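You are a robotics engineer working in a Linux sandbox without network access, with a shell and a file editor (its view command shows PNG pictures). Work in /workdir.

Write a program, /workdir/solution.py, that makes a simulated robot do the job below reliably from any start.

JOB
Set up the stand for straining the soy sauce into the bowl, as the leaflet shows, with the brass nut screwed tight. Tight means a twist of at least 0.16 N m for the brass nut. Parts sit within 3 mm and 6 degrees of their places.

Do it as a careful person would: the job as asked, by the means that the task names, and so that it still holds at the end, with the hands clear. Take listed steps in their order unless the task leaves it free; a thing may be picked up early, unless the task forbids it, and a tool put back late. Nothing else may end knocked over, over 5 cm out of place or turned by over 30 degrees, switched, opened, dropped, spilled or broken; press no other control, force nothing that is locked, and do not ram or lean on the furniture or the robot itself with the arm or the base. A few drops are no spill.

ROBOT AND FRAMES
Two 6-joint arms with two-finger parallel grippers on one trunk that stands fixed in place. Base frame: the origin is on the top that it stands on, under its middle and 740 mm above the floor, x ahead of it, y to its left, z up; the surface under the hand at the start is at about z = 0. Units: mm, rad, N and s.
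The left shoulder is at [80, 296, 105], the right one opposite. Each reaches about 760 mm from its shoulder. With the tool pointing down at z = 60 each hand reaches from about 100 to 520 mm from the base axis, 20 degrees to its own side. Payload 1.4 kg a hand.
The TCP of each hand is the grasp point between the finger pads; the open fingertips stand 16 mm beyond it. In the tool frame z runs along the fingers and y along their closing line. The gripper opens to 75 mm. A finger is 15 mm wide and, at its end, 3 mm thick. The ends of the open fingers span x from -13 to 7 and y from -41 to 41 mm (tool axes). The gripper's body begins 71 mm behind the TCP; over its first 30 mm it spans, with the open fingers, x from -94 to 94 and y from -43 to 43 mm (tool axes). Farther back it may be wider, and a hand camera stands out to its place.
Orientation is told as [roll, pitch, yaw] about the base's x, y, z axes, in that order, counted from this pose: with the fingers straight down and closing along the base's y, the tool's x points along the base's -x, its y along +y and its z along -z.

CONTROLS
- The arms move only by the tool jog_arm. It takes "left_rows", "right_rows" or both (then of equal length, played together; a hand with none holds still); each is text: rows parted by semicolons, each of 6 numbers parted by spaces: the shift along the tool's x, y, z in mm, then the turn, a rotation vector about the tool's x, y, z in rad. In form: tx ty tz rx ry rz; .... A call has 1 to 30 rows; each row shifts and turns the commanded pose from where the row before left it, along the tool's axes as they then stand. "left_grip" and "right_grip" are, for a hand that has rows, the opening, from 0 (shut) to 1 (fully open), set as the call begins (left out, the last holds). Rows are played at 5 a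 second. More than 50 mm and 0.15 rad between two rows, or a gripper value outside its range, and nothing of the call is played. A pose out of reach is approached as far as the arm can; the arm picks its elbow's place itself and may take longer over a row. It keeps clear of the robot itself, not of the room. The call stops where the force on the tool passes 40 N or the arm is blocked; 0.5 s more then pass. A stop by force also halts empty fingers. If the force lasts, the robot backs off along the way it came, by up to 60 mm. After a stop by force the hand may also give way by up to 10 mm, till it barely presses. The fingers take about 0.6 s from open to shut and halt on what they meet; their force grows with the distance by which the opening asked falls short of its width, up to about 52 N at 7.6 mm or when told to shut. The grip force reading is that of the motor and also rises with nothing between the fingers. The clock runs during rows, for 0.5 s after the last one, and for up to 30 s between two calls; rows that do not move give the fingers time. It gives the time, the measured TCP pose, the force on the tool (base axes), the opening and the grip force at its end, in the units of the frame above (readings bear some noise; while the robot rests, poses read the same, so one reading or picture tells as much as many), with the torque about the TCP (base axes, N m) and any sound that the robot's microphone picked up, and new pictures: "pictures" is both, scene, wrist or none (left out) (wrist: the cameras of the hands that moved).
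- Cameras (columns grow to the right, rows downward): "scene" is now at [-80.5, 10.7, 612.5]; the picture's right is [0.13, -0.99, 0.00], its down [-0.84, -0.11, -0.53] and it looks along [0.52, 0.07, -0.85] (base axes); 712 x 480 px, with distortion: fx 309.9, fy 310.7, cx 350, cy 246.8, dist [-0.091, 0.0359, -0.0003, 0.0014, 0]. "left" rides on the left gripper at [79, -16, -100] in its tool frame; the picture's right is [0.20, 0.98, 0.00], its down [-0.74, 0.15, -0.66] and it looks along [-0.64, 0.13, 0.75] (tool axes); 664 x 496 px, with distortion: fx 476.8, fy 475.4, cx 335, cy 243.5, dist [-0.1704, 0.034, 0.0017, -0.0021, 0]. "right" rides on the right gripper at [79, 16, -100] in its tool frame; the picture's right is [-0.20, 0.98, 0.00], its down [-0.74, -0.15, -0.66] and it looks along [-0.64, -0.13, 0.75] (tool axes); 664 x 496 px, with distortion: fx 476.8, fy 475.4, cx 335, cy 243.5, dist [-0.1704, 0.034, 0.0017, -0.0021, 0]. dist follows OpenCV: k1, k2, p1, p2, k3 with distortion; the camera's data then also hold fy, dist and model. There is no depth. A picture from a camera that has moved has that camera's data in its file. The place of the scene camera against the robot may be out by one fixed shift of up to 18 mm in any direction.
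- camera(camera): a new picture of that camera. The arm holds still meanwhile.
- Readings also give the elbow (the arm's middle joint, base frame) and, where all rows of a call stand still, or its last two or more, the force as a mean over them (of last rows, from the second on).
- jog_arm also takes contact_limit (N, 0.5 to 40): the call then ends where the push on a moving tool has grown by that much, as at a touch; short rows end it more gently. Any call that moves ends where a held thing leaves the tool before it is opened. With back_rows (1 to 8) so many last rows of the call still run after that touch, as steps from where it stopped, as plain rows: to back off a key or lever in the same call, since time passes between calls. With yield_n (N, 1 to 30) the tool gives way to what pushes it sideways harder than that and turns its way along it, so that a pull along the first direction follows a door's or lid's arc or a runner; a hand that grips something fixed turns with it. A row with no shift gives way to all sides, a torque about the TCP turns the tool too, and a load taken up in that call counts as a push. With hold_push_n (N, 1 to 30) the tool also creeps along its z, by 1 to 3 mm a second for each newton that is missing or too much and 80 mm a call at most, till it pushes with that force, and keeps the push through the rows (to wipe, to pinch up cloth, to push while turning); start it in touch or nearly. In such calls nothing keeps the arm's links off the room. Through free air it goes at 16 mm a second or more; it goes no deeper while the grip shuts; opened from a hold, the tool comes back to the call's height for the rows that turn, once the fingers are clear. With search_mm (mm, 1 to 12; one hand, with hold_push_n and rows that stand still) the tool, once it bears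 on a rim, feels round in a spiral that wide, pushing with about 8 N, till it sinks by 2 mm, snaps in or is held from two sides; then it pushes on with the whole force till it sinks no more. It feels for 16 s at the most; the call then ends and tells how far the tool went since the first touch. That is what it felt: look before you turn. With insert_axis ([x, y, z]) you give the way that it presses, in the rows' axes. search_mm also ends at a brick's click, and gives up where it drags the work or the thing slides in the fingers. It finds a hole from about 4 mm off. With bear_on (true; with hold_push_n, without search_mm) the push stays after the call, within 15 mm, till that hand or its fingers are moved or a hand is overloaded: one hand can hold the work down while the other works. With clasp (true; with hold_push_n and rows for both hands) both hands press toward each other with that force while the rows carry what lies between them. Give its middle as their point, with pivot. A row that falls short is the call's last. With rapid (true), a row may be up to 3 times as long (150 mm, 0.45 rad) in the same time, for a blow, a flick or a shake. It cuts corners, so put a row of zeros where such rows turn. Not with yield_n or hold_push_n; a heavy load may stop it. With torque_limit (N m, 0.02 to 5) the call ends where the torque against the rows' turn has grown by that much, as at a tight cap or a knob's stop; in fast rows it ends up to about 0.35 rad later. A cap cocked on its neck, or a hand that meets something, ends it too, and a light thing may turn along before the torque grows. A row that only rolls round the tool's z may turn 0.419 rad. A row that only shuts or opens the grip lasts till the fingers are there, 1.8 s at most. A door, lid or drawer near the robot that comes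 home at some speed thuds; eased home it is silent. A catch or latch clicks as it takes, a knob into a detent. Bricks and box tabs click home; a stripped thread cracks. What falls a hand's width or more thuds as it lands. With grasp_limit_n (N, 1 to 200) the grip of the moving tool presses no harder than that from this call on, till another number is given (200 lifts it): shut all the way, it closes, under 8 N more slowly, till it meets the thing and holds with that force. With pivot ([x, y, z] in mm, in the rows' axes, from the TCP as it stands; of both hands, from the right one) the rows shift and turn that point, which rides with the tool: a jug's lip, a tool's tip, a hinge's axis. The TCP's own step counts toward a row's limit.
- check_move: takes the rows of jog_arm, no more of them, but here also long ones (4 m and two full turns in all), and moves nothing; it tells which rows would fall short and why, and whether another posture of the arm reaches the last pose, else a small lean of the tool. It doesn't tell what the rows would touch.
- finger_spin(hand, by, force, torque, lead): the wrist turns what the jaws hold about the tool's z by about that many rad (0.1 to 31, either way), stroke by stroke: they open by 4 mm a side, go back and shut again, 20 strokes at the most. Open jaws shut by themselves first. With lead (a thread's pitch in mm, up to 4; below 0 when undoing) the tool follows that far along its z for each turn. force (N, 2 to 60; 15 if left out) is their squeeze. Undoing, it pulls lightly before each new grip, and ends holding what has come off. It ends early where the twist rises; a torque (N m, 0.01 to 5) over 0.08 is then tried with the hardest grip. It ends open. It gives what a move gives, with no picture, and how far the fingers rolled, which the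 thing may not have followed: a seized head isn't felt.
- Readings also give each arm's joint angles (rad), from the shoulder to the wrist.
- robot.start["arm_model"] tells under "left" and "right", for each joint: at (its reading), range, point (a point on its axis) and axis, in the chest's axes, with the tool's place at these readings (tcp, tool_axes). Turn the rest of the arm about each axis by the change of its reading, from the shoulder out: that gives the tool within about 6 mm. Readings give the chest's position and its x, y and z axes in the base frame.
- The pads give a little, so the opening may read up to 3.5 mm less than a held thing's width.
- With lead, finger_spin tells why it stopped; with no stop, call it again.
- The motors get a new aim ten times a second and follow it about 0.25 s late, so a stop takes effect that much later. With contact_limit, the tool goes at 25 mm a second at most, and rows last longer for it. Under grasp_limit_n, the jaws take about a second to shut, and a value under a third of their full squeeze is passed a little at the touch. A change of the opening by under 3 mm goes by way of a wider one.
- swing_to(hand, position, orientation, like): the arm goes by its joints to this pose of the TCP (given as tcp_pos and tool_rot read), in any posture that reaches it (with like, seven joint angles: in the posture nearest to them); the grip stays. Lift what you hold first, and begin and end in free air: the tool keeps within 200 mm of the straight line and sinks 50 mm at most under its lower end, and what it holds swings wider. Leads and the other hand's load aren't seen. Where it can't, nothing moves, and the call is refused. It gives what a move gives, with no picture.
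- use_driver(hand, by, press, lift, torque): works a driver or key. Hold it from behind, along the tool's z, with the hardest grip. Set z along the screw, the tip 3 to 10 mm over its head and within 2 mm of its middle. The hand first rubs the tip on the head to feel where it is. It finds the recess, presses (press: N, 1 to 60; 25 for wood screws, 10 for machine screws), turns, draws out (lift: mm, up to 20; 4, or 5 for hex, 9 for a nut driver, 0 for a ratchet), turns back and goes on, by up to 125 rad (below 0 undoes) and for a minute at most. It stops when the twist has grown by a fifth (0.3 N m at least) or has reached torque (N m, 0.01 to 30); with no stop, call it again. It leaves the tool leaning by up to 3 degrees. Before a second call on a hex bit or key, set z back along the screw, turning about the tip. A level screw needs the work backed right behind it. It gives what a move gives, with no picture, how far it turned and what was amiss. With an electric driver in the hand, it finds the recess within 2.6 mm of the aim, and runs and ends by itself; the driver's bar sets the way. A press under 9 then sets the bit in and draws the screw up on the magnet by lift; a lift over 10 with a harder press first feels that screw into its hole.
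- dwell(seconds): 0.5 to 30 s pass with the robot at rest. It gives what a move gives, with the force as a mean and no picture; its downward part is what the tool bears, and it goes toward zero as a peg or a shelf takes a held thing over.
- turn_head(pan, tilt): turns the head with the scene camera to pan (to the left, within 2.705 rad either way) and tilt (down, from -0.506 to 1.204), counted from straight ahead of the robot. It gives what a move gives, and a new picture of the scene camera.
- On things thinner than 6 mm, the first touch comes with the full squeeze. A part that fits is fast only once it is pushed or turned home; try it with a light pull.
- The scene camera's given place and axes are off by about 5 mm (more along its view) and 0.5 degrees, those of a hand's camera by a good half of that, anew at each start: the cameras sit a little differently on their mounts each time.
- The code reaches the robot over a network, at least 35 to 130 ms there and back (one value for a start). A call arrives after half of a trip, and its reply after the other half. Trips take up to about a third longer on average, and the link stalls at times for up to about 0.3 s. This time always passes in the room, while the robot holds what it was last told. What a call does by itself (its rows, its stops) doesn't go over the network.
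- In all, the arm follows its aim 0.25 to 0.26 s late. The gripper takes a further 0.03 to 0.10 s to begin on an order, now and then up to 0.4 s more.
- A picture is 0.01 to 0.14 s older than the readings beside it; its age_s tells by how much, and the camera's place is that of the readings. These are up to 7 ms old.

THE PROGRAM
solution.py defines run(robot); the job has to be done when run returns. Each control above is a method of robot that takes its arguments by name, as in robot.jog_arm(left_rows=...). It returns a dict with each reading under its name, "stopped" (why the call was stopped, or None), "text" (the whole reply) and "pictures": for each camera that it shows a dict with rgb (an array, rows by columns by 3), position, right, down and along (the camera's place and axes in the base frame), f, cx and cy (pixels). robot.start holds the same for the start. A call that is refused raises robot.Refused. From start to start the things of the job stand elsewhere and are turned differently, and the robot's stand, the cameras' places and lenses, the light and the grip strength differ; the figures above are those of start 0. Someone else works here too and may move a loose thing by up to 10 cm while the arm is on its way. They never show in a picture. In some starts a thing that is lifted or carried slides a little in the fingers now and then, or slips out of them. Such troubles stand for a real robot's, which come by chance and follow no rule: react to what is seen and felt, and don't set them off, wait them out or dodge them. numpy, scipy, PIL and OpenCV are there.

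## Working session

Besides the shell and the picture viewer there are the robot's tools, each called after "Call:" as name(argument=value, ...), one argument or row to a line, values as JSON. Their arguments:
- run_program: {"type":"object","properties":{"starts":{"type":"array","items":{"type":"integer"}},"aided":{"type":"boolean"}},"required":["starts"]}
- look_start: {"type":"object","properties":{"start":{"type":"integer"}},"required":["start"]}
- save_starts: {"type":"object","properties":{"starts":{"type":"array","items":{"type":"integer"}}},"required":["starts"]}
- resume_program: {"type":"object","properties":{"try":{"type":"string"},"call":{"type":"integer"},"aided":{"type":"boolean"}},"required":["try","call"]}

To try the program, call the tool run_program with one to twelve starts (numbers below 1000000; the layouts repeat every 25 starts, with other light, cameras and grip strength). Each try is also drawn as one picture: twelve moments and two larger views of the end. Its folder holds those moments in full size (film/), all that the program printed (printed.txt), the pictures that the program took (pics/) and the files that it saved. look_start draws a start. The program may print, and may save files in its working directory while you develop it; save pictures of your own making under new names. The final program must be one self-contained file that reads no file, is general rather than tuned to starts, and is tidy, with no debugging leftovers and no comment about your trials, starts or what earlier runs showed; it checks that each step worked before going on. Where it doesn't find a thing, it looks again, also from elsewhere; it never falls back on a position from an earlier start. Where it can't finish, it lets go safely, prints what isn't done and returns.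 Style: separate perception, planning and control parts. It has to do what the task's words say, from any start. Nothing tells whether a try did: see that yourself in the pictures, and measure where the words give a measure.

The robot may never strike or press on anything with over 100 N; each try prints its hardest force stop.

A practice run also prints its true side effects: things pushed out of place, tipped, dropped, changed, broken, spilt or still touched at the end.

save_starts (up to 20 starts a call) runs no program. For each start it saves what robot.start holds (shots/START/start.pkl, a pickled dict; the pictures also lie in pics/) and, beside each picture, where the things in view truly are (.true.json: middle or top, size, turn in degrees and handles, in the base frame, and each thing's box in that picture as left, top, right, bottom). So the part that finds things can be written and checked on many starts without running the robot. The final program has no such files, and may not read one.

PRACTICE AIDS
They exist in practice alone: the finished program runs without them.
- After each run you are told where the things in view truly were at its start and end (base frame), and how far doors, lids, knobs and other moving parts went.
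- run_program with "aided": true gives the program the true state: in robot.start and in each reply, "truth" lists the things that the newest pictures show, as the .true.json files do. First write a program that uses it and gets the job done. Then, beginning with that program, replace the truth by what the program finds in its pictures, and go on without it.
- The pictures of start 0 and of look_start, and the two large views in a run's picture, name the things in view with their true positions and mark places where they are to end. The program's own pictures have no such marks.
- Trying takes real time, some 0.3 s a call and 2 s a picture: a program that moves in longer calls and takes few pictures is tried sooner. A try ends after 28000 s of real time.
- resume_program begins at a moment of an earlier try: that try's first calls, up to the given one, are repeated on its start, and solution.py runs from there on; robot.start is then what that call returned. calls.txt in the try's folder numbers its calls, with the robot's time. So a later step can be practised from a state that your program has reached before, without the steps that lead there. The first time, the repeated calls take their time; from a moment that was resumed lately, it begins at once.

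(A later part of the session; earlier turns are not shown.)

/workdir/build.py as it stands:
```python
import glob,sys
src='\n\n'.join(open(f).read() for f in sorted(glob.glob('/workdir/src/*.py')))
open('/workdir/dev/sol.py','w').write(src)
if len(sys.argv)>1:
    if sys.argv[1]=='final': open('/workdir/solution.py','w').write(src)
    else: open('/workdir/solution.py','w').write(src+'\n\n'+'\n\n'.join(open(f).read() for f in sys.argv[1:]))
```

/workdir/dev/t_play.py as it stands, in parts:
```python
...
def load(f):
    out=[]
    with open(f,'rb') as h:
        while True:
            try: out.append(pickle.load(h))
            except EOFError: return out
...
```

View /workdir/view/m616.png

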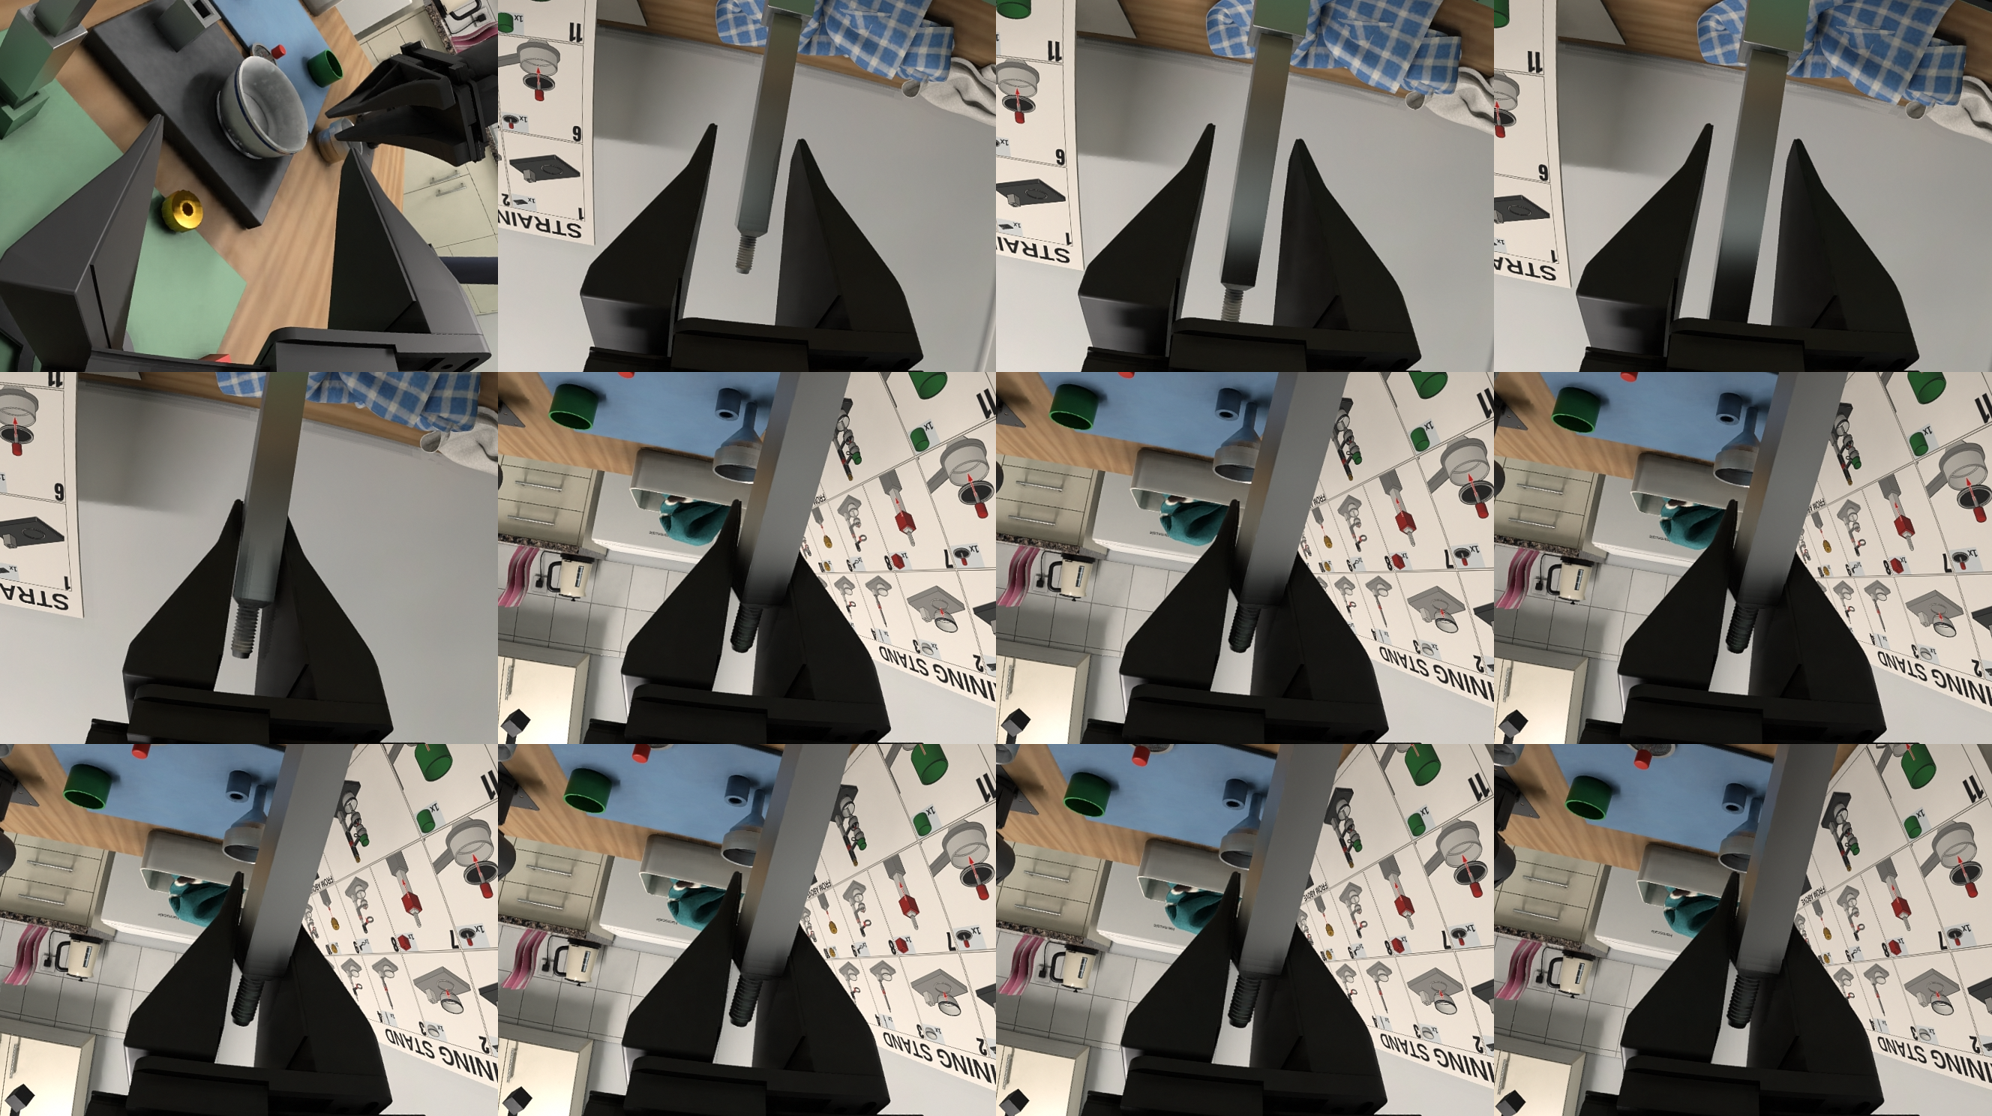

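View /workdir/runs/034_start616/film/10_177s.png

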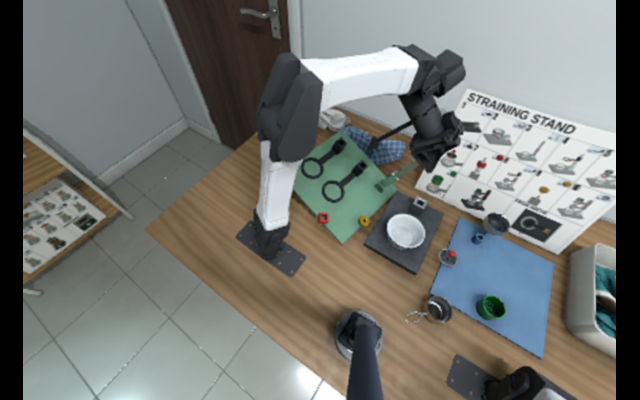

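```bash
cd /workdir; python3 - <<'E'
import json
for f in ['101_left','103_left','105_left','109_left','111_left','113_left','117_left','120_left','123_left','127_left','130_left','133_left']:
    d=json.load(open(f'runs/034_start616/pics/{f}.json'))
    print(f,{k:d[k] for k in d if k in('position','along','down')})
E
cat src/42_plans.py
```

```text
101_left {'position': [225.2, 145.2, 193.9], 'down': [-0.1271, 0.2327, 0.9642], 'along': [0.9861, 0.135, 0.0975]}
103_left {'position': [244.7, 154.9, 174.0], 'down': [-0.1202, 0.215, 0.9692], 'along': [0.9879, 0.1221, 0.0954]}
105_left {'position': [260.4, 157.6, 160.7], 'down': [-0.1199, 0.2098, 0.9703], 'along': [0.9874, 0.1269, 0.0946]}
109_left {'position': [265.3, 157.1, 201.2], 'down': [-0.1291, 0.2103, 0.9691], 'along': [0.9867, 0.1246, 0.1043]}
111_left {'position': [357.1, 153.0, 206.4], 'down': [0.0164, 0.0179, 0.9997], 'along': [0.2042, -0.9788, 0.0142]}
113_left {'position': [357.4, 153.1, 206.9], 'down': [0.0168, 0.0177, 0.9997], 'along': [0.1992, -0.9799, 0.014]}
117_left {'position': [357.1, 155.6, 208.9], 'down': [0.0294, -0.0013, 0.9995], 'along': [0.1957, -0.9807, -0.0071]}
120_left {'position': [357.5, 157.3, 211.6], 'down': [0.0404, -0.02, 0.999], 'along': [0.1878, -0.9819, -0.0272]}
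123_left {'position': [357.7, 159.3, 214.2], 'down': [0.0456, -0.0366, 0.9983], 'along': [0.186, -0.9816, -0.0444]}
127_left {'position': [357.7, 162.1, 220.9], 'down': [0.0485, -0.057, 0.9972], 'along': [0.1878, -0.9801, -0.0651]}
130_left {'position': [357.0, 164.8, 227.1], 'down': [0.0587, -0.079, 0.9952], 'along': [0.1874, -0.9783, -0.0886]}
133_left {'position': [356.2, 166.4, 232.4], 'down': [0.0615, -0.0909, 0.994], 'along': [0.1913, -0.9764, -0.1011]}
# =============================================================================
# Planning: grips, regrasps and viewpoints
# =============================================================================

STAND_OFF = 50.0                                                # the straight way in and out along the fingers
JAW_ROOM = 18.0                                                 # opening beyond a part's width
LIFT = 30.0                                                     # the straight way up from the table
PAD_POINTS = [(-4.0, 0.0, 0.0), (-1.0, 5.0, 0.2), (1.5, 10.0, 0.8)]   # x and z on the pad, and their cost
REGRASP_COST, GUARD_COST, DROOP_COST, FAILURE_COST = 20.0, 24.0, 10.0, 8.0


def opening_for(kind):
    return min(kind.width + JAW_ROOM, FULL_OPENING)


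@lru_cache(maxsize=None)
def grips_for(kind):
    """Tool poses in a part's axes at which only the pads touch it, and the cost of each."""
    leans = np.radians([*range(-165, -24, 15), *range(-24, 90, 6), *range(90, 181, 15)])
    leans = leans[abs(leans) <= kind.lean]
    pad_x, pad_z, pad_costs = np.array(PAD_POINTS).T
    grips = products(kind.pinches, turn(Y, -leans), DOWN, shift(-pad_x, 0, -pad_z))
    costs = np.tile(pad_costs * (0.5 + (kind.width / 28) ** 2), len(grips) // len(pad_costs))
    part = [Obstacle.of_solid(kind.solid, np.eye(4))]
    for opening, back, needed in [(kind.width + 6, 0, 1.0)] + [(opening_for(kind), back, 4.0) for back in (0, 20)]:
        centres, radii = hand_spheres(None, round(opening))
        gaps = np.concatenate([gaps_to(part, apply(some, centres - back * UP), radii, 5.0)
                               for some in np.array_split(grips, 1 + len(grips) // 500)])
        grips, costs = grips[gaps > needed], costs[gaps > needed]
    return grips, costs


def hold_costs(room, kind, tools, rise, held=False):
    """The cost of holding a part at each tool pose, with the way in, the way out and a straight rise.

    For a part that is held already, the reserves of room and of reach may be used up.
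    """
    shape, tools = tools.shape[:-2], tools.reshape(-1, 4, 4)
    least_gap, leeway = (-1.0, JOINT_LEEWAY) if held else (2.0, 0.0)
    wide, shut = opening_for(kind), kind.width
    ways = [(0, 0, wide), (0, STAND_OFF, wide), (rise, 0, shut), (0, 0, shut), (0, STAND_OFF / 2, wide)]
    ways += [(height, 0, shut) for height in np.linspace(0, rise, int(rise / 35) + 2)[1:-1]]
    alive, costs, gaps = np.nonzero(tools[:, 2, 2] < 0.2)[0], np.zeros(len(tools)), np.full(len(tools), np.inf)
    for up, back, _ in ways[:3]:
        costs[alive] += strain(room.postures(shift(0, 0, up) @ tools[alive] @ shift(0, 0, -back)), leeway) / 3
        alive = alive[np.isfinite(costs[alive])]
    for up, back, opening in ways:
        if not len(alive):
            break
        postures = room.postures(shift(0, 0, up) @ tools[alive] @ shift(0, 0, -back))
        gaps[alive] = np.minimum(gaps[alive], room.gaps(postures, opening))
        alive = alive[gaps[alive] > least_gap]
    result = np.full(len(tools), np.inf)
    if len(alive):
        guard_gaps = np.min([room.guard_gaps(room.postures(tools[alive] @ shift(0, 0, -back)), wide, 12.0)
                             for back in (0, STAND_OFF)], 0)
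        result[alive] = (costs[alive] + 4 * np.exp(-gaps[alive] / 3.5) + GUARD_COST * ramp(guard_gaps, 12, 0)
                         + DROOP_COST * ramp(room.droops(tools[alive]), 45, 60))
    return result.reshape(shape)


@dataclass
class Stop:
    """A pose to which a part may be taken, and what it still costs to get it from there to its seat."""
    pose: np.ndarray
    rise: float
    value: float = 0.0


class Transfer:
    """The cheapest way to bring a part to its seat: straight, or by setting it down and taking it anew."""

    def __init__(self, world, part, seat, rise, failed):
        """Poses of the tool that have failed before are avoided where there are others."""
        self.world, self.part, self.kind, self.failed = world, part, part.kind, failed
        self.rooms = {side: Room(world, arm, [part], alone=True) for side, arm in world.arms.items()}
        self.grips, self.grip_costs = grips_for(self.kind)
        self.seat = Stop(seat, rise)
        self.stops, self.spare = [self.seat], spare_poses(world, part)
        self.onward = {side: self.costs_at(side, self.seat, self.grips).min(1) for side in SIDES}

    def costs_at(self, side, stop, grips, held=False):
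        """Costs by grip and by symmetry of the part."""
        tools = stop.pose @ self.kind.symmetry @ grips[:, None]
        likeness = sum(np.exp(-(norm(apply(tools - tool, HAND_MARKS)).max(-1) / 70) ** 2) for tool in self.failed)
        return hold_costs(self.rooms[side], self.kind, tools, stop.rise, held) + FAILURE_COST * likeness

    def best_pick(self, stop):
        """The cost, the side and the tool pose of the best way to take the part on from a stop."""
        choices = [(np.inf, "", None)]
        for side, onward in self.onward.items():
            useful = np.isfinite(onward)
            if useful.any():
                costs = self.costs_at(side, stop, self.grips[useful]) + (onward + self.grip_costs)[useful, None]
                grip, turned = np.unravel_index(costs.argmin(), costs.shape)
                choices.append((costs.min(), side, stop.pose @ self.kind.symmetry[turned] @ self.grips[useful][grip]))
        return min(choices, key=lambda choice: choice[0])

    def widen(self, favoured):
        """Allow the part to be set down in some more places.  Returns False when there are no more.

        Only some grips are tried there, first those that are favoured for each side.
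        """
        poses = next(self.spare, None)
        if poses is None:
            return False
        stops = [Stop(pose, LIFT) for pose in poses]
        for stop in stops:
            stop.value = REGRASP_COST + self.best_pick(stop)[0]
        stops = [stop for stop in stops if np.isfinite(stop.value)]
        for side, marks in favoured.items():
            onward, some = self.onward[side], np.argsort(RANDOM.random(len(self.grips)) - marks)[:400]
            for stop in stops:
                onward[some] = np.minimum(onward[some], self.costs_at(side, stop, self.grips[some]).min(1) + stop.value)
        self.stops += stops
        return True

    def pick(self, rise):
        """The side and the tool pose with which to take the part where it lies."""
        here = Stop(self.part.pose(), rise)
        cost, side, tool = self.best_pick(here)
        if cost >= REGRASP_COST:
            possible = {each: np.isfinite(self.costs_at(each, here, self.grips)).any(1) for each in SIDES}
            while cost >= (np.inf if self.stops[1:] else REGRASP_COST) and self.widen(possible):
                cost, side, tool = self.best_pick(here)
        if not np.isfinite(cost):
            raise Setback("no way was found to take it up")
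        return side, tool

    def destination(self, side):
        """The stop to go to with the part as it is held, and the part's pose there."""
        grip = inverse(self.part.relative())[None]
        while True:
            for stop in sorted(self.stops, key=lambda stop: stop.value):
                costs = self.costs_at(side, stop, grip, held=True)[0]
                if np.isfinite(costs.min()):
                    return stop, stop.pose @ self.kind.symmetry[costs.argmin()]
            if not self.widen(dict.fromkeys(SIDES, 0)):
                raise Setback("no place was found to take it to")


def clearing_height(world, part):
    """How far a part must rise straight up to be free of the table and of what is round it."""
    heights = np.arange(0.0, 140.0, 4.0)
    room = Room(world, world.arms["left"], [part], alone=True)
    clouds = apply(shift(0, 0, heights) @ part.pose(), part.solid.cloud)
    return heights[room.gaps_of(clouds, np.zeros(clouds.shape[1]), 8.0) > 6].min(initial=heights[-1]) + 8


def clear_places(world, part):
    """Level places with room round them, best first, spread over the part of the table that the arms reach."""
    heights = world.top_at(TABLE_GRID).reshape(TABLE_SHAPE).astype(np.float32)
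    free = (world.is_open(TABLE_GRID, [part]) & (world.table_depth > 20)).reshape(TABLE_SHAPE) & (heights < BASE_HEIGHT)
    level = cv2.morphologyEx(heights, cv2.MORPH_GRADIENT, np.ones((3, 3))) == 0
    space, flat = (8 * cv2.distanceTransform(mask.astype(np.uint8), cv2.DIST_L2, 3).ravel() for mask in (free, level))
    radius = min(part.solid.radius, 45)
    marks = np.minimum(space - radius, 50) + 0.3 * np.minimum(flat, 90) - 0.15 * norm((TABLE_GRID - (330, 0)) * (1.5, 0.6))
    marks[(flat < radius + 4) | (space < radius + 15) | (TABLE_GRID[:, 0] > 470)] = -np.inf
    places = []
    while len(places) < 16 and np.isfinite(marks.max()):
        places.append(shift(*TABLE_GRID[marks.argmax()], heights.ravel()[marks.argmax()]))
        marks[norm(TABLE_GRID - places[-1][:2, 3]) < 80] = -np.inf
    return places


def spare_poses(world, part):
    """Batches of poses in which a part could be set down safely: first the usual way, then in other ways."""
    places, room = clear_places(world, part), Room(world, world.arms["left"], [part], alone=True)
    for group, first in itertools.product(part.kind.resting_poses[not part.kind.stands:], range(0, len(places), 4)):
        poses = products(places[first:first + 4], group[RANDOM.integers(2) if len(group) > 1 else 0::2])
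        clouds = apply(poses, part.solid.cloud)
        tops = world.top_at(clouds[..., :2].reshape(-1, 2)).reshape(len(poses), -1)
        gaps = gaps_to(room.obstacles, clouds + 16 * UP, np.zeros(clouds.shape[1]), 16.0)
        yield poses[(np.ptp(tops, axis=1) == 0) & (gaps > 14)]


def best_stroke(world, part, seat):
    """The side, the grip and the headings with which a part on its seat is best turned clockwise."""
    grips, grip_costs = grips_for(part.kind)
    steps, choices = -np.arange(72) * np.pi / 36, []
    for side, arm in world.arms.items():
        room = Room(world, arm, [part], alone=True)
        worst = costs = hold_costs(room, part.kind, seat @ turn(Z, steps) @ grips[:, None], 10.0) + grip_costs[:, None]
        for length in range(1, 20):
            worst = np.maximum(worst, np.roll(costs, -length, 1))
            grip, first = np.unravel_index(worst.argmin(), worst.shape)
            choices.append((worst.min() + 60 / length, side, grips[grip], steps[first] + steps[:length + 1]))
    cost, *stroke = min(choices, key=lambda choice: choice[0])
    if not np.isfinite(cost):
        raise Setback("no way was found to turn it")
    return stroke


def viewpoints(room, target, distance, elevation, unlike=()):
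    """Postures, best first, in which a hand's camera has a clear view of a point.

    The wished distance and elevation are met where the arm can; so is the wish to look
    across some directions.
    """
    azimuths, elevations, ranges, rolls = (axis.ravel() for axis in np.meshgrid(
        np.arange(24) * np.pi / 12, np.radians([6, 15, 25, 35, 45, 55, 68]),
        distance * np.array([0.85, 1, 1.25, 1.6]), np.radians([0, 30, -30, 60, -60, 90, -90])))
    sights = shift(*target) @ turn(Z, azimuths) @ turn(Y, elevations + np.pi / 2)
    cameras = sights @ shift(0, 0, -ranges) @ turn(Z, rolls - np.pi / 2) @ turn(X, -0.16)
    postures = room.postures(cameras @ inverse(room.arm.lens()))
    costs = (0.4 * strain(postures) + 4 * np.log(ranges / distance) ** 2 + 2.5 * (elevations - elevation) ** 2
             + 0.1 * norm(np.nan_to_num(postures) - room.arm.posture) + 0.15 * RANDOM.random(len(ranges)))
    for direction in unlike:
        costs += 3 * (sights[:, :3, 2] @ direction) ** 4
    order = np.argsort(costs)[:min(400, np.isfinite(costs).sum())]
    rays = apply(sights[order], np.linspace(-45, -0.75 * distance, 12)[:, None] * UP)
    costs[order] += 0.25 * (14 - room.gaps_of(rays, np.zeros(12), 14.0))
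    order = order[room.gaps(postures[order], FULL_OPENING, enough=31.0) > 30]
    return [(costs[index], postures[index]) for index in sorted(order, key=lambda index: costs[index])]


def sweep_spots(world, first):
    """Spots that between them cover the part of the table within reach, the nearest to a given one first."""
    spots = TABLE_GRID[(world.table_depth > 40) & (TABLE_GRID[:, 0] > 90) & (TABLE_GRID[:, 0] < 560)]
    spots = spots[np.argsort(norm(spots - first))]
    while len(spots):
        yield spots[0]
        spots = spots[norm(spots - spots[0]) > 200]
```

```bash
cd /workdir; cat src/25_kit.py src/50_control.py
```

```text
# =============================================================================
# Models: the kit and the other things on the table
# =============================================================================

ROUND, SQUARE, PLAIN = circle(24), circle(4), circle(1)
SOCKET_X, RING_REACH, BASE_HEIGHT, BOARD_HEIGHT = 70.0, 105.0, 20.0, 8.0
POST_HOLDER = shift(85, -85, BOARD_HEIGHT)


@dataclass(eq=False)
class Kind:
    """What is known beforehand about one kind of thing."""
    solid: Solid
    symmetry: np.ndarray          # poses that leave it looking the same
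    rests: tuple = (np.eye(4),)   # ways it can lie on a flat top, the usual one first
    width: float = 0.0            # between the jaws; 0 for things that are never picked up
    pinches: np.ndarray = None    # where the jaws take it: poses with y along their closing line
    mass: float = 0.0
    balance: tuple = (0, 0, 0)    # its centre of mass
    stands: bool = True           # whether it can safely be set down the usual way
    lean: float = np.pi           # how far the fingers may lean from its axis
    handle: Solid = None          # what alone tells the heading of a round thing

    @property
    def colour(self):
        """The colour by which it is sought."""
        return self.solid.colours[self.solid.colours != ""][-1]

    def centre(self, pose):
        return apply(pose, np.array([self.balance], float))[..., 0, :]

    @cached_property
    def resting_poses(self):
        """The ways it can lie with its centre over the origin, in steps of heading; the usual way first."""
        groups = []
        for rest in self.rests:
            x, y, _ = self.centre(rest)
            lying = shift(-x, -y, -apply(rest, self.solid.vertices)[:, 2].min()) @ rest
            repeats = np.sum(self.symmetry[:, 2, 2] > 0.99) if abs(rest[2, 2]) > 0.9999 else 1
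            headings = circle(24)[:24 // repeats] if self.width else turn(Z, np.linspace(-0.3, 0.3, 9))
            groups.append(headings @ lying)
        return groups


def leaned(*degrees):
    return [turn(Y, np.radians(angle)) for angle in degrees]


def across(heights, directions=PLAIN):
    """Pinches straight across a part's axis."""
    return products(shift(0, 0, heights), directions)


def cup_handle():
    half = np.array([(28, 1.5), (45.2, 1.5), (56.8, 9.1), (78.6, 9.1), (84, 1.4)])
    loop = np.vstack([half, half[::-1] * (1, -1)])
    return [wire(a, b, 42, 1.1) for a, b in zip(loop, loop[1:])]


BASE = Kind(Solid(
    box((-105, -75, 0), (105, 75, BASE_HEIGHT), "slate"),
    lathe([(8.3, 20), (16, 20), (16, 59), (10.1, 59), (8.3, 57.2)], sides=4).moved(shift(SOCKET_X, 0, 0)),
    tube(39.2, 35.6, 20, 23.1).moved(shift(SOCKET_X - RING_REACH, 0, 0))), PLAIN)
GREEN_BOARD = Kind(Solid(
    box((-130, -130, 0), (130, 130, BOARD_HEIGHT), "pale green"),
    tube(14, 8.3, 0, 26, sides=4).moved(POST_HOLDER)), PLAIN)
BLUE_BOARD = Kind(Solid(
    box((-130, -130, 0), (130, 130, BOARD_HEIGHT), "blue"),
    tube(12, 6.5, BOARD_HEIGHT, 32).moved(shift(75, 70, 0))), PLAIN)
LEAFLET = Kind(Solid(box((0, -210, 0), (3, 210, 297), "white").moved(shift(-97, 0, 6) @ turn(Y, 0.52))), PLAIN)
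TUB = Kind(Solid(
    box((-120, -95, 0), (120, 95, 70)),
    lathe([(0, 70), (60, 70), (45, 115), (0, 130)], "teal", 12)), circle(2))

BOWL = Kind(
    Solid(lathe([(0, 0), (32.9, 0), (39.3, 7), (42.8, 14), (45.6, 24), (48.2, 41.7), (44.9, 41.7), (42.8, 24),
                 (39.5, 14.5), (34.3, 8), (26, 5.2), (0, 5.2)], "white"),
          lathe([(46.3, 35.5), (47.4, 35.5), (47.85, 38.55), (46.7, 38.55)])),
    ROUND, leaned(0, 180), 4.0, products(shift(0, 45.2, (27, 31)), turn(X, -0.15), circle(2)),
    0.10, (0, 0, 16), lean=0.55)
POST = Kind(
    Solid(lathe([(0, 0), (8, 0), (8, 40), (11, 40), (11, 86), (7, 86), (7, 189), (4, 192), (0, 192)], "steel", 4),
          lathe([(0, 192), (3.8, 192), (3.8, 209), (3, 210), (0, 210)], sides=16)),
    SQUARE, leaned(0, 87.5), 14.0, across(range(105, 176, 14)), 0.12, (0, 0, 85), stands=False)
RING_ARM = Kind(
    Solid(tube(13, 7.3, 0, 44, "black", 4),
          tube(33.2, 25.3, 0, 5, "black").moved(shift(-RING_REACH, 0, 0)),
          box((-74, -8.9, 0), (-12, 8.9, 4.99), "black")),
    PLAIN, [np.eye(4), turn(Y, np.radians(163))] + [turn(Y, 0.19) @ turn(X, side * np.pi / 2) for side in (1, -1)],
    26.0, across((22, 28, 34), SQUARE), 0.07, (-38, 0, 13))
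FUNNEL = Kind(
    Solid(lathe([(3, 0), (5.9, 0), (5.9, 27.3), (24.4, 51.4), (24.4, 59.2), (29, 59.2), (29, 77.4), (26.7, 77.4),
                 (26.7, 62.3), (23.6, 62.3), (23.2, 52), (3, 28)], "steel")),
    ROUND, leaned(0, 69, 180), 58.0, across((68, 71)), 0.05, (0, 0, 55), stands=False)
DISC = Kind(
    Solid(tube(25.2, 21.4, 0, 3.2, "steel"),
          lathe([(0, 1), (21.4, 1), (21.4, 1.5), (3, 1.5), (3, 18), (0, 18)], "steel"),
          lathe([(0, 17.8), (6.8, 17.8), (6.8, 30.3), (0, 30.3)], "red", 20)),
    ROUND, leaned(0, 124), 13.6, across((21, 24)), 0.02, (0, 0, 7))
SPACER = Kind(
    Solid(tube(12, 7.4, 0, 20, "red", 4)),
    products(SQUARE, [np.eye(4), shift(0, 0, 20) @ turn(Y, np.pi)]), leaned(0, 90),
    24.0, across((7, 10, 13)), 0.01, (0, 0, 10))
NUT = Kind(
    Solid(lathe([(4.1, 0), (8.9, 0), (8.9, 5.1), (14.7, 5.1), (14.2, 16.9), (4.1, 16.9)], "yellow", 32)),
    ROUND, leaned(0, 35, 90, 180), 29.4, across((9, 11, 13)), 0.06, (0, 0, 10))
CUP = Kind(
    Solid(lathe([(0, 0), (24.4, 0), (24.4, 26.1), (29, 26.1), (29, 44.4), (26.8, 44.4), (26.8, 29),
                 (23.7, 29), (24.2, 0.7), (21.2, 0.7), (21.2, 0.3), (0, 0.3)], "steel"), *cup_handle()),
    PLAIN, leaned(0, 180) + [turn(X, side * 1.39) for side in (1, -1)], 58.2, across((35, 38), ROUND),
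    0.05, (4, 0, 24), handle=Solid(*cup_handle()))
BASKET = Kind(
    Solid(lathe([(0, 0), (24.8, 0), (25, 33.7), (22.7, 33.7), (22.9, 2.6), (0, 2.6)], "green")),
    ROUND, leaned(0, 90, 180), 49.8, across((18, 25, 28)), 0.02, (0, 0, 14))

FURNITURE = {"base": BASE, "green board": GREEN_BOARD, "blue board": BLUE_BOARD, "leaflet": LEAFLET, "tub": TUB}
FLAT_SOLIDS = (GREEN_BOARD.solid, BLUE_BOARD.solid, BASE.solid)


@dataclass
class Step:
    """One step of the leaflet: a part goes straight down onto its seat."""
    part: str
    kind: Kind
    host: str            # the thing that carries it
    seat: np.ndarray     # its pose in the host's axes
    travel: float        # from first touch to the seat
    play: tuple          # how far it may sit off its seat: sideways, in tilt and in heading
    mouth: float = 0.0   # the height, in the part's axes, of the edge that touches first
    thread: float = 0.0  # the last of its travel, down which it has to be screwed

    @property
    def bearing(self):
        """The pose of that edge on the seat, in the host's axes."""
        return self.seat @ shift(0, 0, self.mouth)


STEPS = [
    Step("bowl", BOWL, "base", shift(SOCKET_X - RING_REACH, 0, BASE_HEIGHT), 4, (2.2, 0.005, 0.1)),
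    Step("post", POST, "base", shift(SOCKET_X, 0, BASE_HEIGHT), 39, (0.3, 0.012, 0.03)),
    Step("lower arm", RING_ARM, "post", shift(0, 0, 86), 124, (0.3, 0.012, 0.04)),
    Step("funnel", FUNNEL, "lower arm", shift(-RING_REACH, 0, 5 - 59.2), 59, (0.9, 0.01, 0.1), 51),
    Step("gauze disc", DISC, "funnel", shift(0, 0, 62.3), 15, (1.5, 0.01, 0.1)),
    Step("spacer", SPACER, "post", shift(0, 0, 130), 80, (0.4, 0.01, 0.05)),
    Step("upper arm", RING_ARM, "post", shift(0, 0, 150), 60, (0.3, 0.012, 0.04)),
    Step("nut", NUT, "post", shift(0, 0, 194), 16, (0.4, 0.02, 0.1), thread=7.5),
    Step("cup", CUP, "upper arm", shift(-RING_REACH, 0, 5 - 26.1) @ turn(Z, -np.pi / 2), 26, (1.0, 0.01, 0.05)),
    Step("basket", BASKET, "cup", shift(0, 0, 29), 15, (1.9, 0.01, 0.1)),
]
# =============================================================================
# Control: soft joints with friction
# =============================================================================

STIFFNESS = np.array([80.0, 80.0, 80.0, 10.0, 10.0, 10.0])                # N m / rad
DRY_FRICTION = np.array([0.0053, 0.007, 0.008, 0.009, 0.010, 0.012])      # rad of lag
LOAD_FRICTION = np.array([0.0, 0.0018, 0.0019, 0.010, 0.006, 0.0])        # rad of lag per N m carried
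SAG = np.array([0.0, 0.00033, 0.00062, 0.0014, 0.010, 0.0])               # rad per N m of the arm's own weight
ROW_LIMIT = np.array([48.0, 0.145])                                       # mm and rad a row
RUN_UP = np.array([0.01, 0.015, 0.015, 0.015, -0.02, 0.02])               # rad that get a joint sliding smoothly
NO_FORCE = np.zeros(3)


def step_sizes(joints):
    """The shift and the turn of the tool between successive postures."""
    poses = tool_pose(joints)
    return norm(to_step(inverse(poses[:-1]) @ poses[1:]).reshape(-1, 2, 3))


def paced(corners, pace):
    """Postures along a path of straight joint moves, one for each row; pace is a share of the top speed."""
    share = np.linspace(0, 1, 12, endpoint=False)[:, None]
    dense = np.vstack([a + (b - a) * share for a, b in zip(corners, corners[1:])] + [corners[-1]])
    time = np.r_[0, np.cumsum((step_sizes(dense) / (pace * ROW_LIMIT)).max(1) + 1e-9)]
    rows = np.r_[0.5, np.ones(int(time[-1])), 0.6, 0.3, 0.1]
    marks = np.cumsum(rows) / rows.sum() * time[-1]
    return np.stack([np.interp(marks, time, column) for column in dense.T], 1)


def between(start, end, count):
    """Poses evenly along the straight way from one pose to another, without the first."""
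    shares = np.arange(1, count + 1)[:, None] / count
    return start @ from_step(shares * to_step(inverse(start) @ end))


def error_weights(tool, point):
    """Turns a step of the tool into a weighted error at a point that rides with it; sideways counts most."""
    return np.diag([1, 1, 0.4, 50, 50, 50]) @ block_diag(tool[:3, :3], tool[:3, :3]) @ adjoint(shift(*-point))


class Leads:
    """Learns for each joint by how much its command must lead: a steady bias, and a factor on its friction."""
    SCATTER = 0.0035

    def __init__(self):
        self.mean = np.tile([0.0, 1.0], (6, 1))
        self.covariance = np.tile(np.diag([0.004, 0.2]) ** 2, (6, 1, 1))

    def loosen(self, bias, factor):
        self.covariance[:, 0, 0] += np.square(bias)
        self.covariance[:, 1, 1] += factor ** 2

    def learn(self, rubbing, short):
        """Take in how far each joint fell short after moving against a signed friction (0 if it stood)."""
        slopes = np.c_[rubbing != 0, rubbing]
        shared = np.einsum("jab,jb->ja", self.covariance, slopes)
        gains = shared / ((shared * slopes).sum(1) + self.SCATTER ** 2)[:, None]
        self.mean += gains * np.clip(short, -0.04, 0.04)[:, None]
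        self.mean[:, 1] = np.clip(self.mean[:, 1], 0.4, 2.0)
        self.covariance -= gains[:, :, None] * shared[:, None]


class Hand:
    """Drives one arm: leads each joint by its friction and its load, so that it comes to rest where wanted."""

    def __init__(self, rig, arm):
        self.rig, self.arm, self.side = rig, arm, arm.side
        self.command = read_joints(rig.reply, self.side)
        self.way = np.zeros(6)   # the direction in which each joint last moved
        self.leads = Leads()

    def note(self, reply):
        readings = read_joints(reply, self.side)
        lag = (self.neutral(readings) - self.command) / (self.friction(readings) * self.leads.mean[:, 1])
        self.arm.note(readings, np.clip(lag, -1, 1), reply[self.side + "_gripper_width"])

    def friction(self, joints):
        return DRY_FRICTION + LOAD_FRICTION * abs(weight_torques(joints) + self.arm.load_torques(joints))

    def neutral(self, joints):
        """The commands that just bear the weights in some postures."""
        return joints - SAG * weight_torques(joints) - self.arm.load_torques(joints) / STIFFNESS + self.leads.mean[:, 0]

    def led(self, path, ways):
        """The commands that bring the joints to some postures, moving in the given directions."""
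        return self.neutral(path) + ways * (self.friction(path) * self.leads.mean[:, 1] + self.arm.play)

    def take_load(self, body):
        """Reckon with a held thing's weight from now on, or with none."""
        before = self.arm.load_torques(self.arm.posture)
        self.arm.load = body
        self.leads.mean[:, 0] *= body is not None
        self.leads.loosen(0.4 * abs(self.arm.load_torques(self.arm.posture) - before) / STIFFNESS, 0.0)

    def rows_for(self, commands):
        """The rows of jog_arm for joint commands, split where they are too long, and the command after each."""
        corners = np.vstack([self.command, commands])
        while len(long := np.nonzero((step_sizes(corners) > ROW_LIMIT).any(1))[0]):
            corners = np.insert(corners, long + 1, (corners[long] + corners[long + 1]) / 2, 0)
        poses = tool_pose(corners)
        return [" ".join(f"{value:.5f}" for value in row) for row in to_step(inverse(poses[:-1]) @ poses[1:])], corners[1:]

    def send(self, commands, **options):
        rows, commands = self.rows_for(np.clip(commands, JOINT_LOW, JOINT_HIGH))
        for first in range(0, len(rows), 30):
            self.command = commands[first:first + 30][-1]
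            reply = self.rig.call("jog_arm", **{self.side + "_rows": ";".join(rows[first:first + 30])}, **options)
            if reply["stopped"] or "out of reach" in reply["text"]:
                why, arrived = reply["stopped"] or "a row fell short", self.has_reached(commands[-1])
                self.resync()
                if arrived and "blocked" in why:   # an arm that droops far counts as blocked once it rests
                    return
                raise Setback(f"the {self.side} arm was stopped: {why}")

    def has_reached(self, command):
        """Whether the joints lag no more behind a command than their friction accounts for."""
        return (abs(self.neutral(self.arm.readings) - command) < 2 * self.friction(self.arm.readings) + 0.01).all()

    def resync(self):
        """Command the arm to where it stands, or a little back, so that the command is known again."""
        self.way = np.zeros(6)
        for back in (0, 12, 25):
            self.command = self.neutral(solve_joints(tool_pose(self.arm.readings) @ shift(0, 0, -back)))
            pose = ARM_FEET[self.side] @ tool_pose(self.command) @ inverse(DOWN)
            with suppress(Setback):
                self.rig.call("swing_to", hand=self.side, position=pose[:3, 3].tolist(),
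                              orientation=Rotation.from_matrix(pose[:3, :3]).as_euler("xyz").tolist(),
                              like=self.rig.reply[self.side + "_joint angles"])
                return
        self.command = self.neutral(self.arm.readings)

    def follow(self, path, force=NO_FORCE, free=True, **options):
        """Follow postures, one a row, pushing with a force; free: touching nothing, so that errors can be learnt from."""
        if not np.isfinite(path).all():
            raise Setback(f"the {self.side} arm cannot reach so far")
        marks, ways = self.arm.posture, []
        for posture in path:
            moving = abs(posture - marks) > 0.0012
            self.way, marks = np.where(moving, np.sign(posture - marks), self.way), np.where(moving, posture, marks)
            ways.append(self.way)
        moved = marks != self.arm.posture
        self.leads.loosen(0.001 + 0.003 * min(abs(path[-1] - self.arm.posture).max(), 1), 0.03)
        self.send(self.led(path, np.array(ways)) + tool_torques(path, np.zeros(3), force) / STIFFNESS, **options)
        if free:
            self.leads.learn(moved * self.way * self.friction(path[-1]), path[-1] - self.arm.posture)

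    def travel(self, corners):
        """Go through free air by some postures."""
        self.follow(paced(corners, 0.5 if self.arm.load else 0.8))

    def glide(self, tool, speed=40.0, free=True):
        """Go straight to a pose of the tool, at so many mm a second."""
        start = self.arm.pose()
        size = norm(to_step(inverse(start) @ tool).reshape(2, 3)) @ (1, 120)
        path = self.arm.posture_for(between(start, tool, 1 + int(5 * size / speed)))
        self.follow(np.vstack([path, path[-1]]), free=free)

    def trim(self, tool, point, tolerance, tries=4):
        """Bring a point that rides with the tool to where it is at a pose, moving as few joints as will do it."""
        subsets, weights = np.array(list(itertools.product((0, 1), repeat=6))), error_weights(tool, point)
        for _ in range(tries):
            posture = self.arm.posture
            error, slopes = weights @ to_step(inverse(self.arm.pose()) @ tool), weights @ tool_slopes(posture)
            changes = np.linalg.pinv(slopes * subsets[:, None]) @ error
            risks = norm(changes @ slopes.T - error) ** 2 + subsets @ norm(0.002 * slopes.T) ** 2
            if norm(error) < tolerance or risks.argmin() == 0:
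                return
            chosen, change = subsets[risks.argmin()] > 0, changes[risks.argmin()]
            self.way = np.where(chosen, np.sign(change), self.way)
            self.leads.loosen(0.002 * chosen, 0.02)
            self.send(np.tile(np.where(chosen, self.led(posture + change, self.way), self.command), (2, 1)))
            self.leads.learn(chosen * self.way * self.friction(posture), posture + change - self.arm.posture)

    def swoop(self, tool, point, drop, free=True):
        """Bring a point of the tool straight down to where it is at a pose.

        Each joint either slides steadily or is set beforehand and stands still,
        so that the errors repeat and can be learnt.
        """
        goal, weights = self.arm.posture_for(tool), error_weights(tool, point)
        if not np.isfinite(goal).all():
            raise Setback(f"the {self.side} arm cannot reach so far")
        slopes, upward = weights @ tool_slopes(goal), weights[:, :3] @ tool[2, :3]
        sliding = abs(np.linalg.pinv(slopes) @ upward) > 0.0015
        descent = goal + np.linspace(drop, 0, 1 + round(drop / 2.5))[:, None] * (np.linalg.pinv(slopes * sliding) @ upward)
        run_up = descent[0] + np.array([1, 1, 0.5])[:, None] * RUN_UP * ~sliding
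        self.leads.loosen(0.003 * free, 0.0)
        self.follow(np.vstack([run_up, descent, goal]), free=free)

    def relax(self):
        """Take the strain out of the joints, leaving the tool where it is."""
        self.way = np.zeros(6)
        self.send(self.neutral(self.arm.posture)[None])

    def set_opening(self, opening, **options):
        grip = float(np.clip(opening / FULL_OPENING, 0, 1))
        self.send(self.command[None], **{self.side + "_grip": grip}, **options)

    def close(self, force):
        self.set_opening(0.0, grasp_limit_n=force)


class Rig:
    """The robot's controls; every reply is passed on to the world's beliefs."""

    def __init__(self, robot, world):
        self.robot, self.world, self.reply = robot, world, robot.start
        self.hands = {side: Hand(self, arm) for side, arm in world.arms.items()}
        for hand in self.hands.values():
            hand.note(self.reply)

    def call(self, control, **arguments):
        try:
            reply = getattr(self.robot, control)(**arguments)
        except self.robot.Refused as refusal:
            raise Setback(f"{control} was refused: {refusal}") from refusal
        if "left_joint angles" in reply:
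            self.reply = reply
            for hand in self.hands.values():
                hand.note(reply)
        return reply

    def picture(self, name):
        return self.call("camera", camera=name)["pictures"][name]

    def other(self, hand):
        return next(other for other in self.hands.values() if other is not hand)

    def go(self, hand, posture):
        """Take an arm round all obstacles to a posture."""
        if abs(hand.arm.posture - posture).max() > 0.03:
            hand.travel(Room(self.world, hand.arm).route(posture))

    def park(self, hand):
        self.go(hand, PARKED)

    def unfold(self):
        """Raise both arms from where they start, without knowing yet what stands near them."""
        for hand in self.hands.values():
            hand.resync()
            start = hand.arm.posture
            hand.travel([start, start - (0, 0.6, 0, 0, 0, 0), PARKED])
```

```bash
cd /workdir; cat dev/x_dev.py; cat dev/mkres.py; cat dev/x_r.py; cat dev/x_f.py; python3 build.py dev/x_dev.py; wc -l solution.py
```

```text
# ---- development wrapper: logs, checkpoints
import pickle, time, traceback, io, sys
np.set_printoptions(precision=1, suppress=True, linewidth=200)
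class D: n=0; log=None; rec=None; t=0; scout=None; t0=time.time(); pic=None; truth={}; step=STEPS[0]
def say(*a):
    if D.log is None: D.log=open('log.txt','w'); D.rec=open('rec.pkl','wb')
    print(f'[{D.n} {D.t:.0f}s]',*a,file=D.log,flush=True)
def nm(b): return next((k for k,v in D.scout.things.items() if v is b),'?')
def wrap(cls,name):
    def deco(f):
        old=getattr(cls,name); setattr(cls,name,lambda self,*a,**k: f(old,self,*a,**k))
    return deco
@wrap(Scout,'__init__')
def _(old,self,rig):
    old(self,rig); D.scout=self; say('start')
@wrap(Rig,'call')
def _(old,self,control,**k):
    D.n+=1
    if D.n>1400: raise RuntimeError('too many calls')
    r=old(self,control,**k); D.t=r.get('t',D.t)
    if r.get('pictures'): D.pic=(D.n,list(r['pictures'])[0])
    if r.get('stopped'): say('STOPPED',r['stopped'])
    for line in r.get('text','').split('\n'):
        if 'sound' in line.lower() or 'heard' in line.lower(): say('SOUND',line)
    if D.rec: pickle.dump(dict(k='call',n=D.n,control=control,args=k,rep={a:b for a,b in r.items() if a not in('pictures',)},cmd={s:h.command for s,h in self.hands.items()},post={s:h.arm.posture for s,h in self.hands.items()}),D.rec)
    return r
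@wrap(World,'register')
def _(old,self,view,bodies,*a,**k):
    self.recall(view); c0=view.source.camera(); t0=time.time()
    v=old(self,view,bodies,*a,**k); c1=view.source.camera()
    held=''
    for b in bodies:
        if isinstance(b.carrier,Arm) and b in v: held+=f' held {to_step(b.anchor@from_step(self.belief.mean[b.block])@inverse(b.anchor))*[1,1,1,1e3,1e3,1e3]}'
    say('  reg',D.pic,to_step(inverse(c0)@c1)*[1,1,1,1e3,1e3,1e3],f'{time.time()-t0:.1f}s',' '.join(f'{nm(b)[:7]}:{s:.2f}' for b,s in v.items()),held)
    pickle.dump(dict(k='reg',pic=D.pic,cam=c1,bodies=[(nm(b),b.pose()) for b in self.bodies],verdict={nm(b):s for b,s in v.items()},tools={s:(a.pose(),a.opening) for s,a in self.arms.items()}),D.rec); D.rec.flush()
    return v
@wrap(World,'relocate')
def _(old,self,view,body,*a,**k):
    p=body.pose(); r=old(self,view,body,*a,**k); say('RELOCATE',nm(body),r,to_step(inverse(p)@body.pose())*[1,1,1,1e3,1e3,1e3]); return r
@wrap(Body,'loosen')
def _(old,self,share=1.0):
    if share==1: say('SLIP',nm(self))
    old(self,share)
@wrap(World,'align_fingers')
def _(old,self,arm,p):
    s=old(self,arm,p); say('fingers',arm.side,f'{s:.2f}',self.belief.mean[arm.mount]*[1,1,1,1e3,1e3,1e3]); return s
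@wrap(Scout,'note')
def _(old,self,name,kind,p):
    say('note',name,kind.centre(p),f'tilt {tilt_of(p):.2f}'); return old(self,name,kind,p)
@wrap(Scout,'confirm')
def _(old,self,view,name,*a):
    s=old(self,view,name,*a); say('confirm',name,f'{s:.2f}',self.things[name].trusted); return s
@wrap(Scout,'seek')
def _(old,self,name,thorough):
    say('SEEK',name,thorough); return old(self,name,thorough)
@wrap(Scout,'aim')
def _(old,self,*a,**k):
    h=old(self,*a,**k)
    if h: c=h.arm.camera(); say('aim',h.side,a[0],'dir',np.round(c[:3,2],2).tolist(),f'range {norm(c[:3,3]-a[0]):.0f}')
    else: say('NO VIEWPOINT',a[0])
    return h
def err(h,tool):
    p=h.arm.pose(); return np.r_[p[:3,3]-tool[:3,3],to_step(p@inverse(tool))[3:]*1e3]
@wrap(Hand,'glide')
def _(old,self,tool,*a,**k):
    d=tool[:3,3]-self.arm.pose()[:3,3]; old(self,tool,*a,**k); say('glide',self.side,d,'err',err(self,tool),'F',self.rig.reply[self.side+'_force'],self.arm.opening)
@wrap(Hand,'trim')
def _(old,self,tool,point,*a,**k):
    n=D.n; old(self,tool,point,*a,**k); say('trim',D.n-n,'err',(apply(self.arm.pose(),point[None])-apply(tool,point[None]))[0],err(self,tool)[3:],'bias',self.leads.mean[:,0]*1e3,'f',np.round(self.leads.mean[:,1],2).tolist())
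@wrap(Hand,'travel')
def _(old,self,c):
    old(self,c); say('travel',self.side,len(c),np.round(c[-1],2).tolist(),'short',(c[-1]-self.arm.posture)*1e3)
@wrap(Hand,'set_opening')
def _(old,self,o,**k):
    old(self,o,**k); say('opening',self.side,o,'->',self.arm.opening,self.rig.reply[self.side+'_gripper_force'])
@wrap(Insertion,'wiggle')
def _(old,self,tool,push):
    p=self.hand.arm.pose(); old(self,tool,push); say('WIGGLE',push,err(self.hand,p))
@wrap(Insertion,'line_up')
def _(old,self,nudge):
    say('LINEUP',nudge); old(self,nudge)
@wrap(Porter,'measure_hold')
def _(old,self,h,c):
    r=old(self,h,c); p=h.arm.load; st=D.step; off=inverse(self.things[st.host].pose()@st.seat)@p.pose()
    g=inverse(p.relative()); say('hold',nm(p),r,'tcp',g[:3,3],'z',np.round(g[:3,2],2).tolist(),'| off',apply(off,np.array([(0,0,st.mouth)]))[0]-(0,0,st.mouth),off[:2,2]*1e3,f'yaw {np.arctan2(off[1,0],off[0,0])*1e3:.0f}'); return r
@wrap(Porter,'set_down')
def _(old,self,h,p):
    say('SETDOWN',p[:3,3],f'tilt {tilt_of(p):.2f}'); old(self,h,p)
@wrap(Assembler,'sits')
def _(old,self,st):
    r=old(self,st); say('seat',st.part,bool(r),self.seat_error(st)*[1,1,1,1e3,1e3,1e3]); return r
@wrap(Assembler,'complete')
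def _(old,self,st):
    D.step=st; say('=====',st.part); old(self,st); say('DONE',st.part,f'real {time.time()-D.t0:.0f}s'); checkpoint(st.part.split()[0])
@wrap(Scout,'survey')
def _(old,self):
    say('survey'); old(self); checkpoint('survey')
_oi=Setback.__init__
def _si(self,*a): _oi(self,*a); say('SETBACK',*a)
Setback.__init__=_si
KINDS=[*FURNITURE.values(),*PART_KINDS.values()]
def checkpoint(tag):
    s=D.scout; W=s.world; ref=lambda c: None if c is None else c.side if isinstance(c,Arm) else nm(c)
    pickle.dump(dict(n=D.n,mean=W.belief.mean,cov=W.belief.covariance,white=W.casts,depth=W.table_depth,told=W.head.told,
        bodies=[(nm(b),KINDS.index(b.kind),ref(b.carrier),b.anchor,b.trusted,b.slip) for b in W.bodies],
        arms={k:(a.readings,a.lag,a.opening,ref(a.load),a.looks) for k,a in W.arms.items()},
        hands={k:(h.command,h.way,h.leads.mean,h.leads.covariance) for k,h in s.rig.hands.items()}),open(f'ck_{tag}.pkl','wb'))
    say('CHECKPOINT',tag,D.n)
def restore(robot,path):
    c=pickle.load(open(path,'rb')) if isinstance(path,str) else pickle.loads(path)
    class R0:
        start=robot.start if 'left_joint angles' in robot.start else robot.dwell(seconds=.5)
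        def __getattr__(s,k): return getattr(robot,k)
    A=Assembler(R0()); W,s,rig=A.world,A.scout,A.rig; D.n=c['n']+('left_joint angles' not in robot.start); say('restored')
    for name,k,*_ in c['bodies']: s.things[name]=W.add(KINDS[k])
    get=lambda r: None if r is None else W.arms.get(r) or s.things[r]
    for name,_,car,anchor,tr,slip in c['bodies']: b=s.things[name]; b.carrier,b.anchor,b.trusted,b.slip=get(car),anchor,tr,slip
    W.belief.mean,W.belief.covariance,W.casts,W.table_depth,W.head.told=c['mean'],c['cov'],{k:v for k,v in c['white'].items() if isinstance(v,list)},c['depth'],c['told']
    for k,a in W.arms.items(): a.readings,a.lag,a.opening,l,a.looks=c['arms'][k]; a.load=get(l)
    for k,h in rig.hands.items(): h.command,h.way,h.leads.mean,h.leads.covariance=c['hands'][k]
    return A
_run=run
def run(robot):
    try: (RUN if 'RUN' in globals() else _run)(robot)
    except BaseException as e:
        say(traceback.format_exc()); print(traceback.format_exc()[-600:])
    print(f'end {D.n} calls {D.t:.0f}s real {time.time()-D.t0:.0f}s')
@wrap(Hand,'swoop')
def _(old,self,tool,point,*a,**k):
    old(self,tool,point,*a,**k); say('swoop err',(apply(self.arm.pose(),point[None])-apply(tool,point[None]))[0],err(self,tool)[3:],'bias',self.leads.mean[:,0]*1e3,'f',np.round(self.leads.mean[:,1],2).tolist())
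@wrap(Screwing,'sweep')
def _(old,self,h,**k):
    old(self,h,**k); r=self.rig.reply; s=self.hand.side; say('sweep',round(h[-1],2),'err',err(self.hand,self.tools(h[-1])),'F',r[s+'_force'],'M',r[s+'_moment'],self.hand.arm.opening,r[s+'_gripper_force'])
@wrap(Assembler,'seek_on_seat')
def _(old,self,st):
    say('SEEKSEAT',st.part); old(self,st); say('SEEKSEAT ->',self.things[st.part].trusted,self.seat_error(st)*[1,1,1,1e3,1e3,1e3])
@wrap(Screwing,'watch')
def _(old,self,*a):
    old(self,*a); say('NUT',(self.nut.relative()-self.step.seat)[:3,3].round(2).tolist(),self.nut.relative()[:2,2]*1e3,'hand err',err(self.hand,self.tools(self.headings[0])))
@wrap(World,'orient')
def _(old,self,view,body):
    p=body.pose(); r=old(self,view,body); d=inverse(p)@body.pose()
    if body.kind.handle: say('ORIENT',bool(r),f'{np.degrees(np.arctan2(d[1,0],d[0,0])):.0f}')
    return r
# python3 dev/mkres.py 017_start0 upper dev/x_n.py  -> solution.py resuming from that checkpoint
import sys,glob,base64,zlib,pickle,os
run=glob.glob(f'/workdir/runs/{sys.argv[1]}*')[0]; raw=open(f'{run}/ck_{sys.argv[2]}.pkl','rb').read()
open('/workdir/dev/x_ck.py','w').write(f'import base64,zlib\nCK=zlib.decompress(base64.b64decode({base64.b64encode(zlib.compress(raw))!r}))\n')
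os.system('cd /workdir; python3 build.py dev/x_dev.py dev/x_ck.py '+' '.join(sys.argv[3:]))
print('call',pickle.loads(raw)['n'])
def RUN(robot):
    A=restore(robot,CK); left=STEPS[FROM:]
    try:
        while left: A.complete(left[0]); left.pop(0)
    except Setback as s: print('Stopped',s)
    A.withdraw((left or STEPS)[0])
FROM=9; DROOP_COST=0.0
2936 solution.py
```

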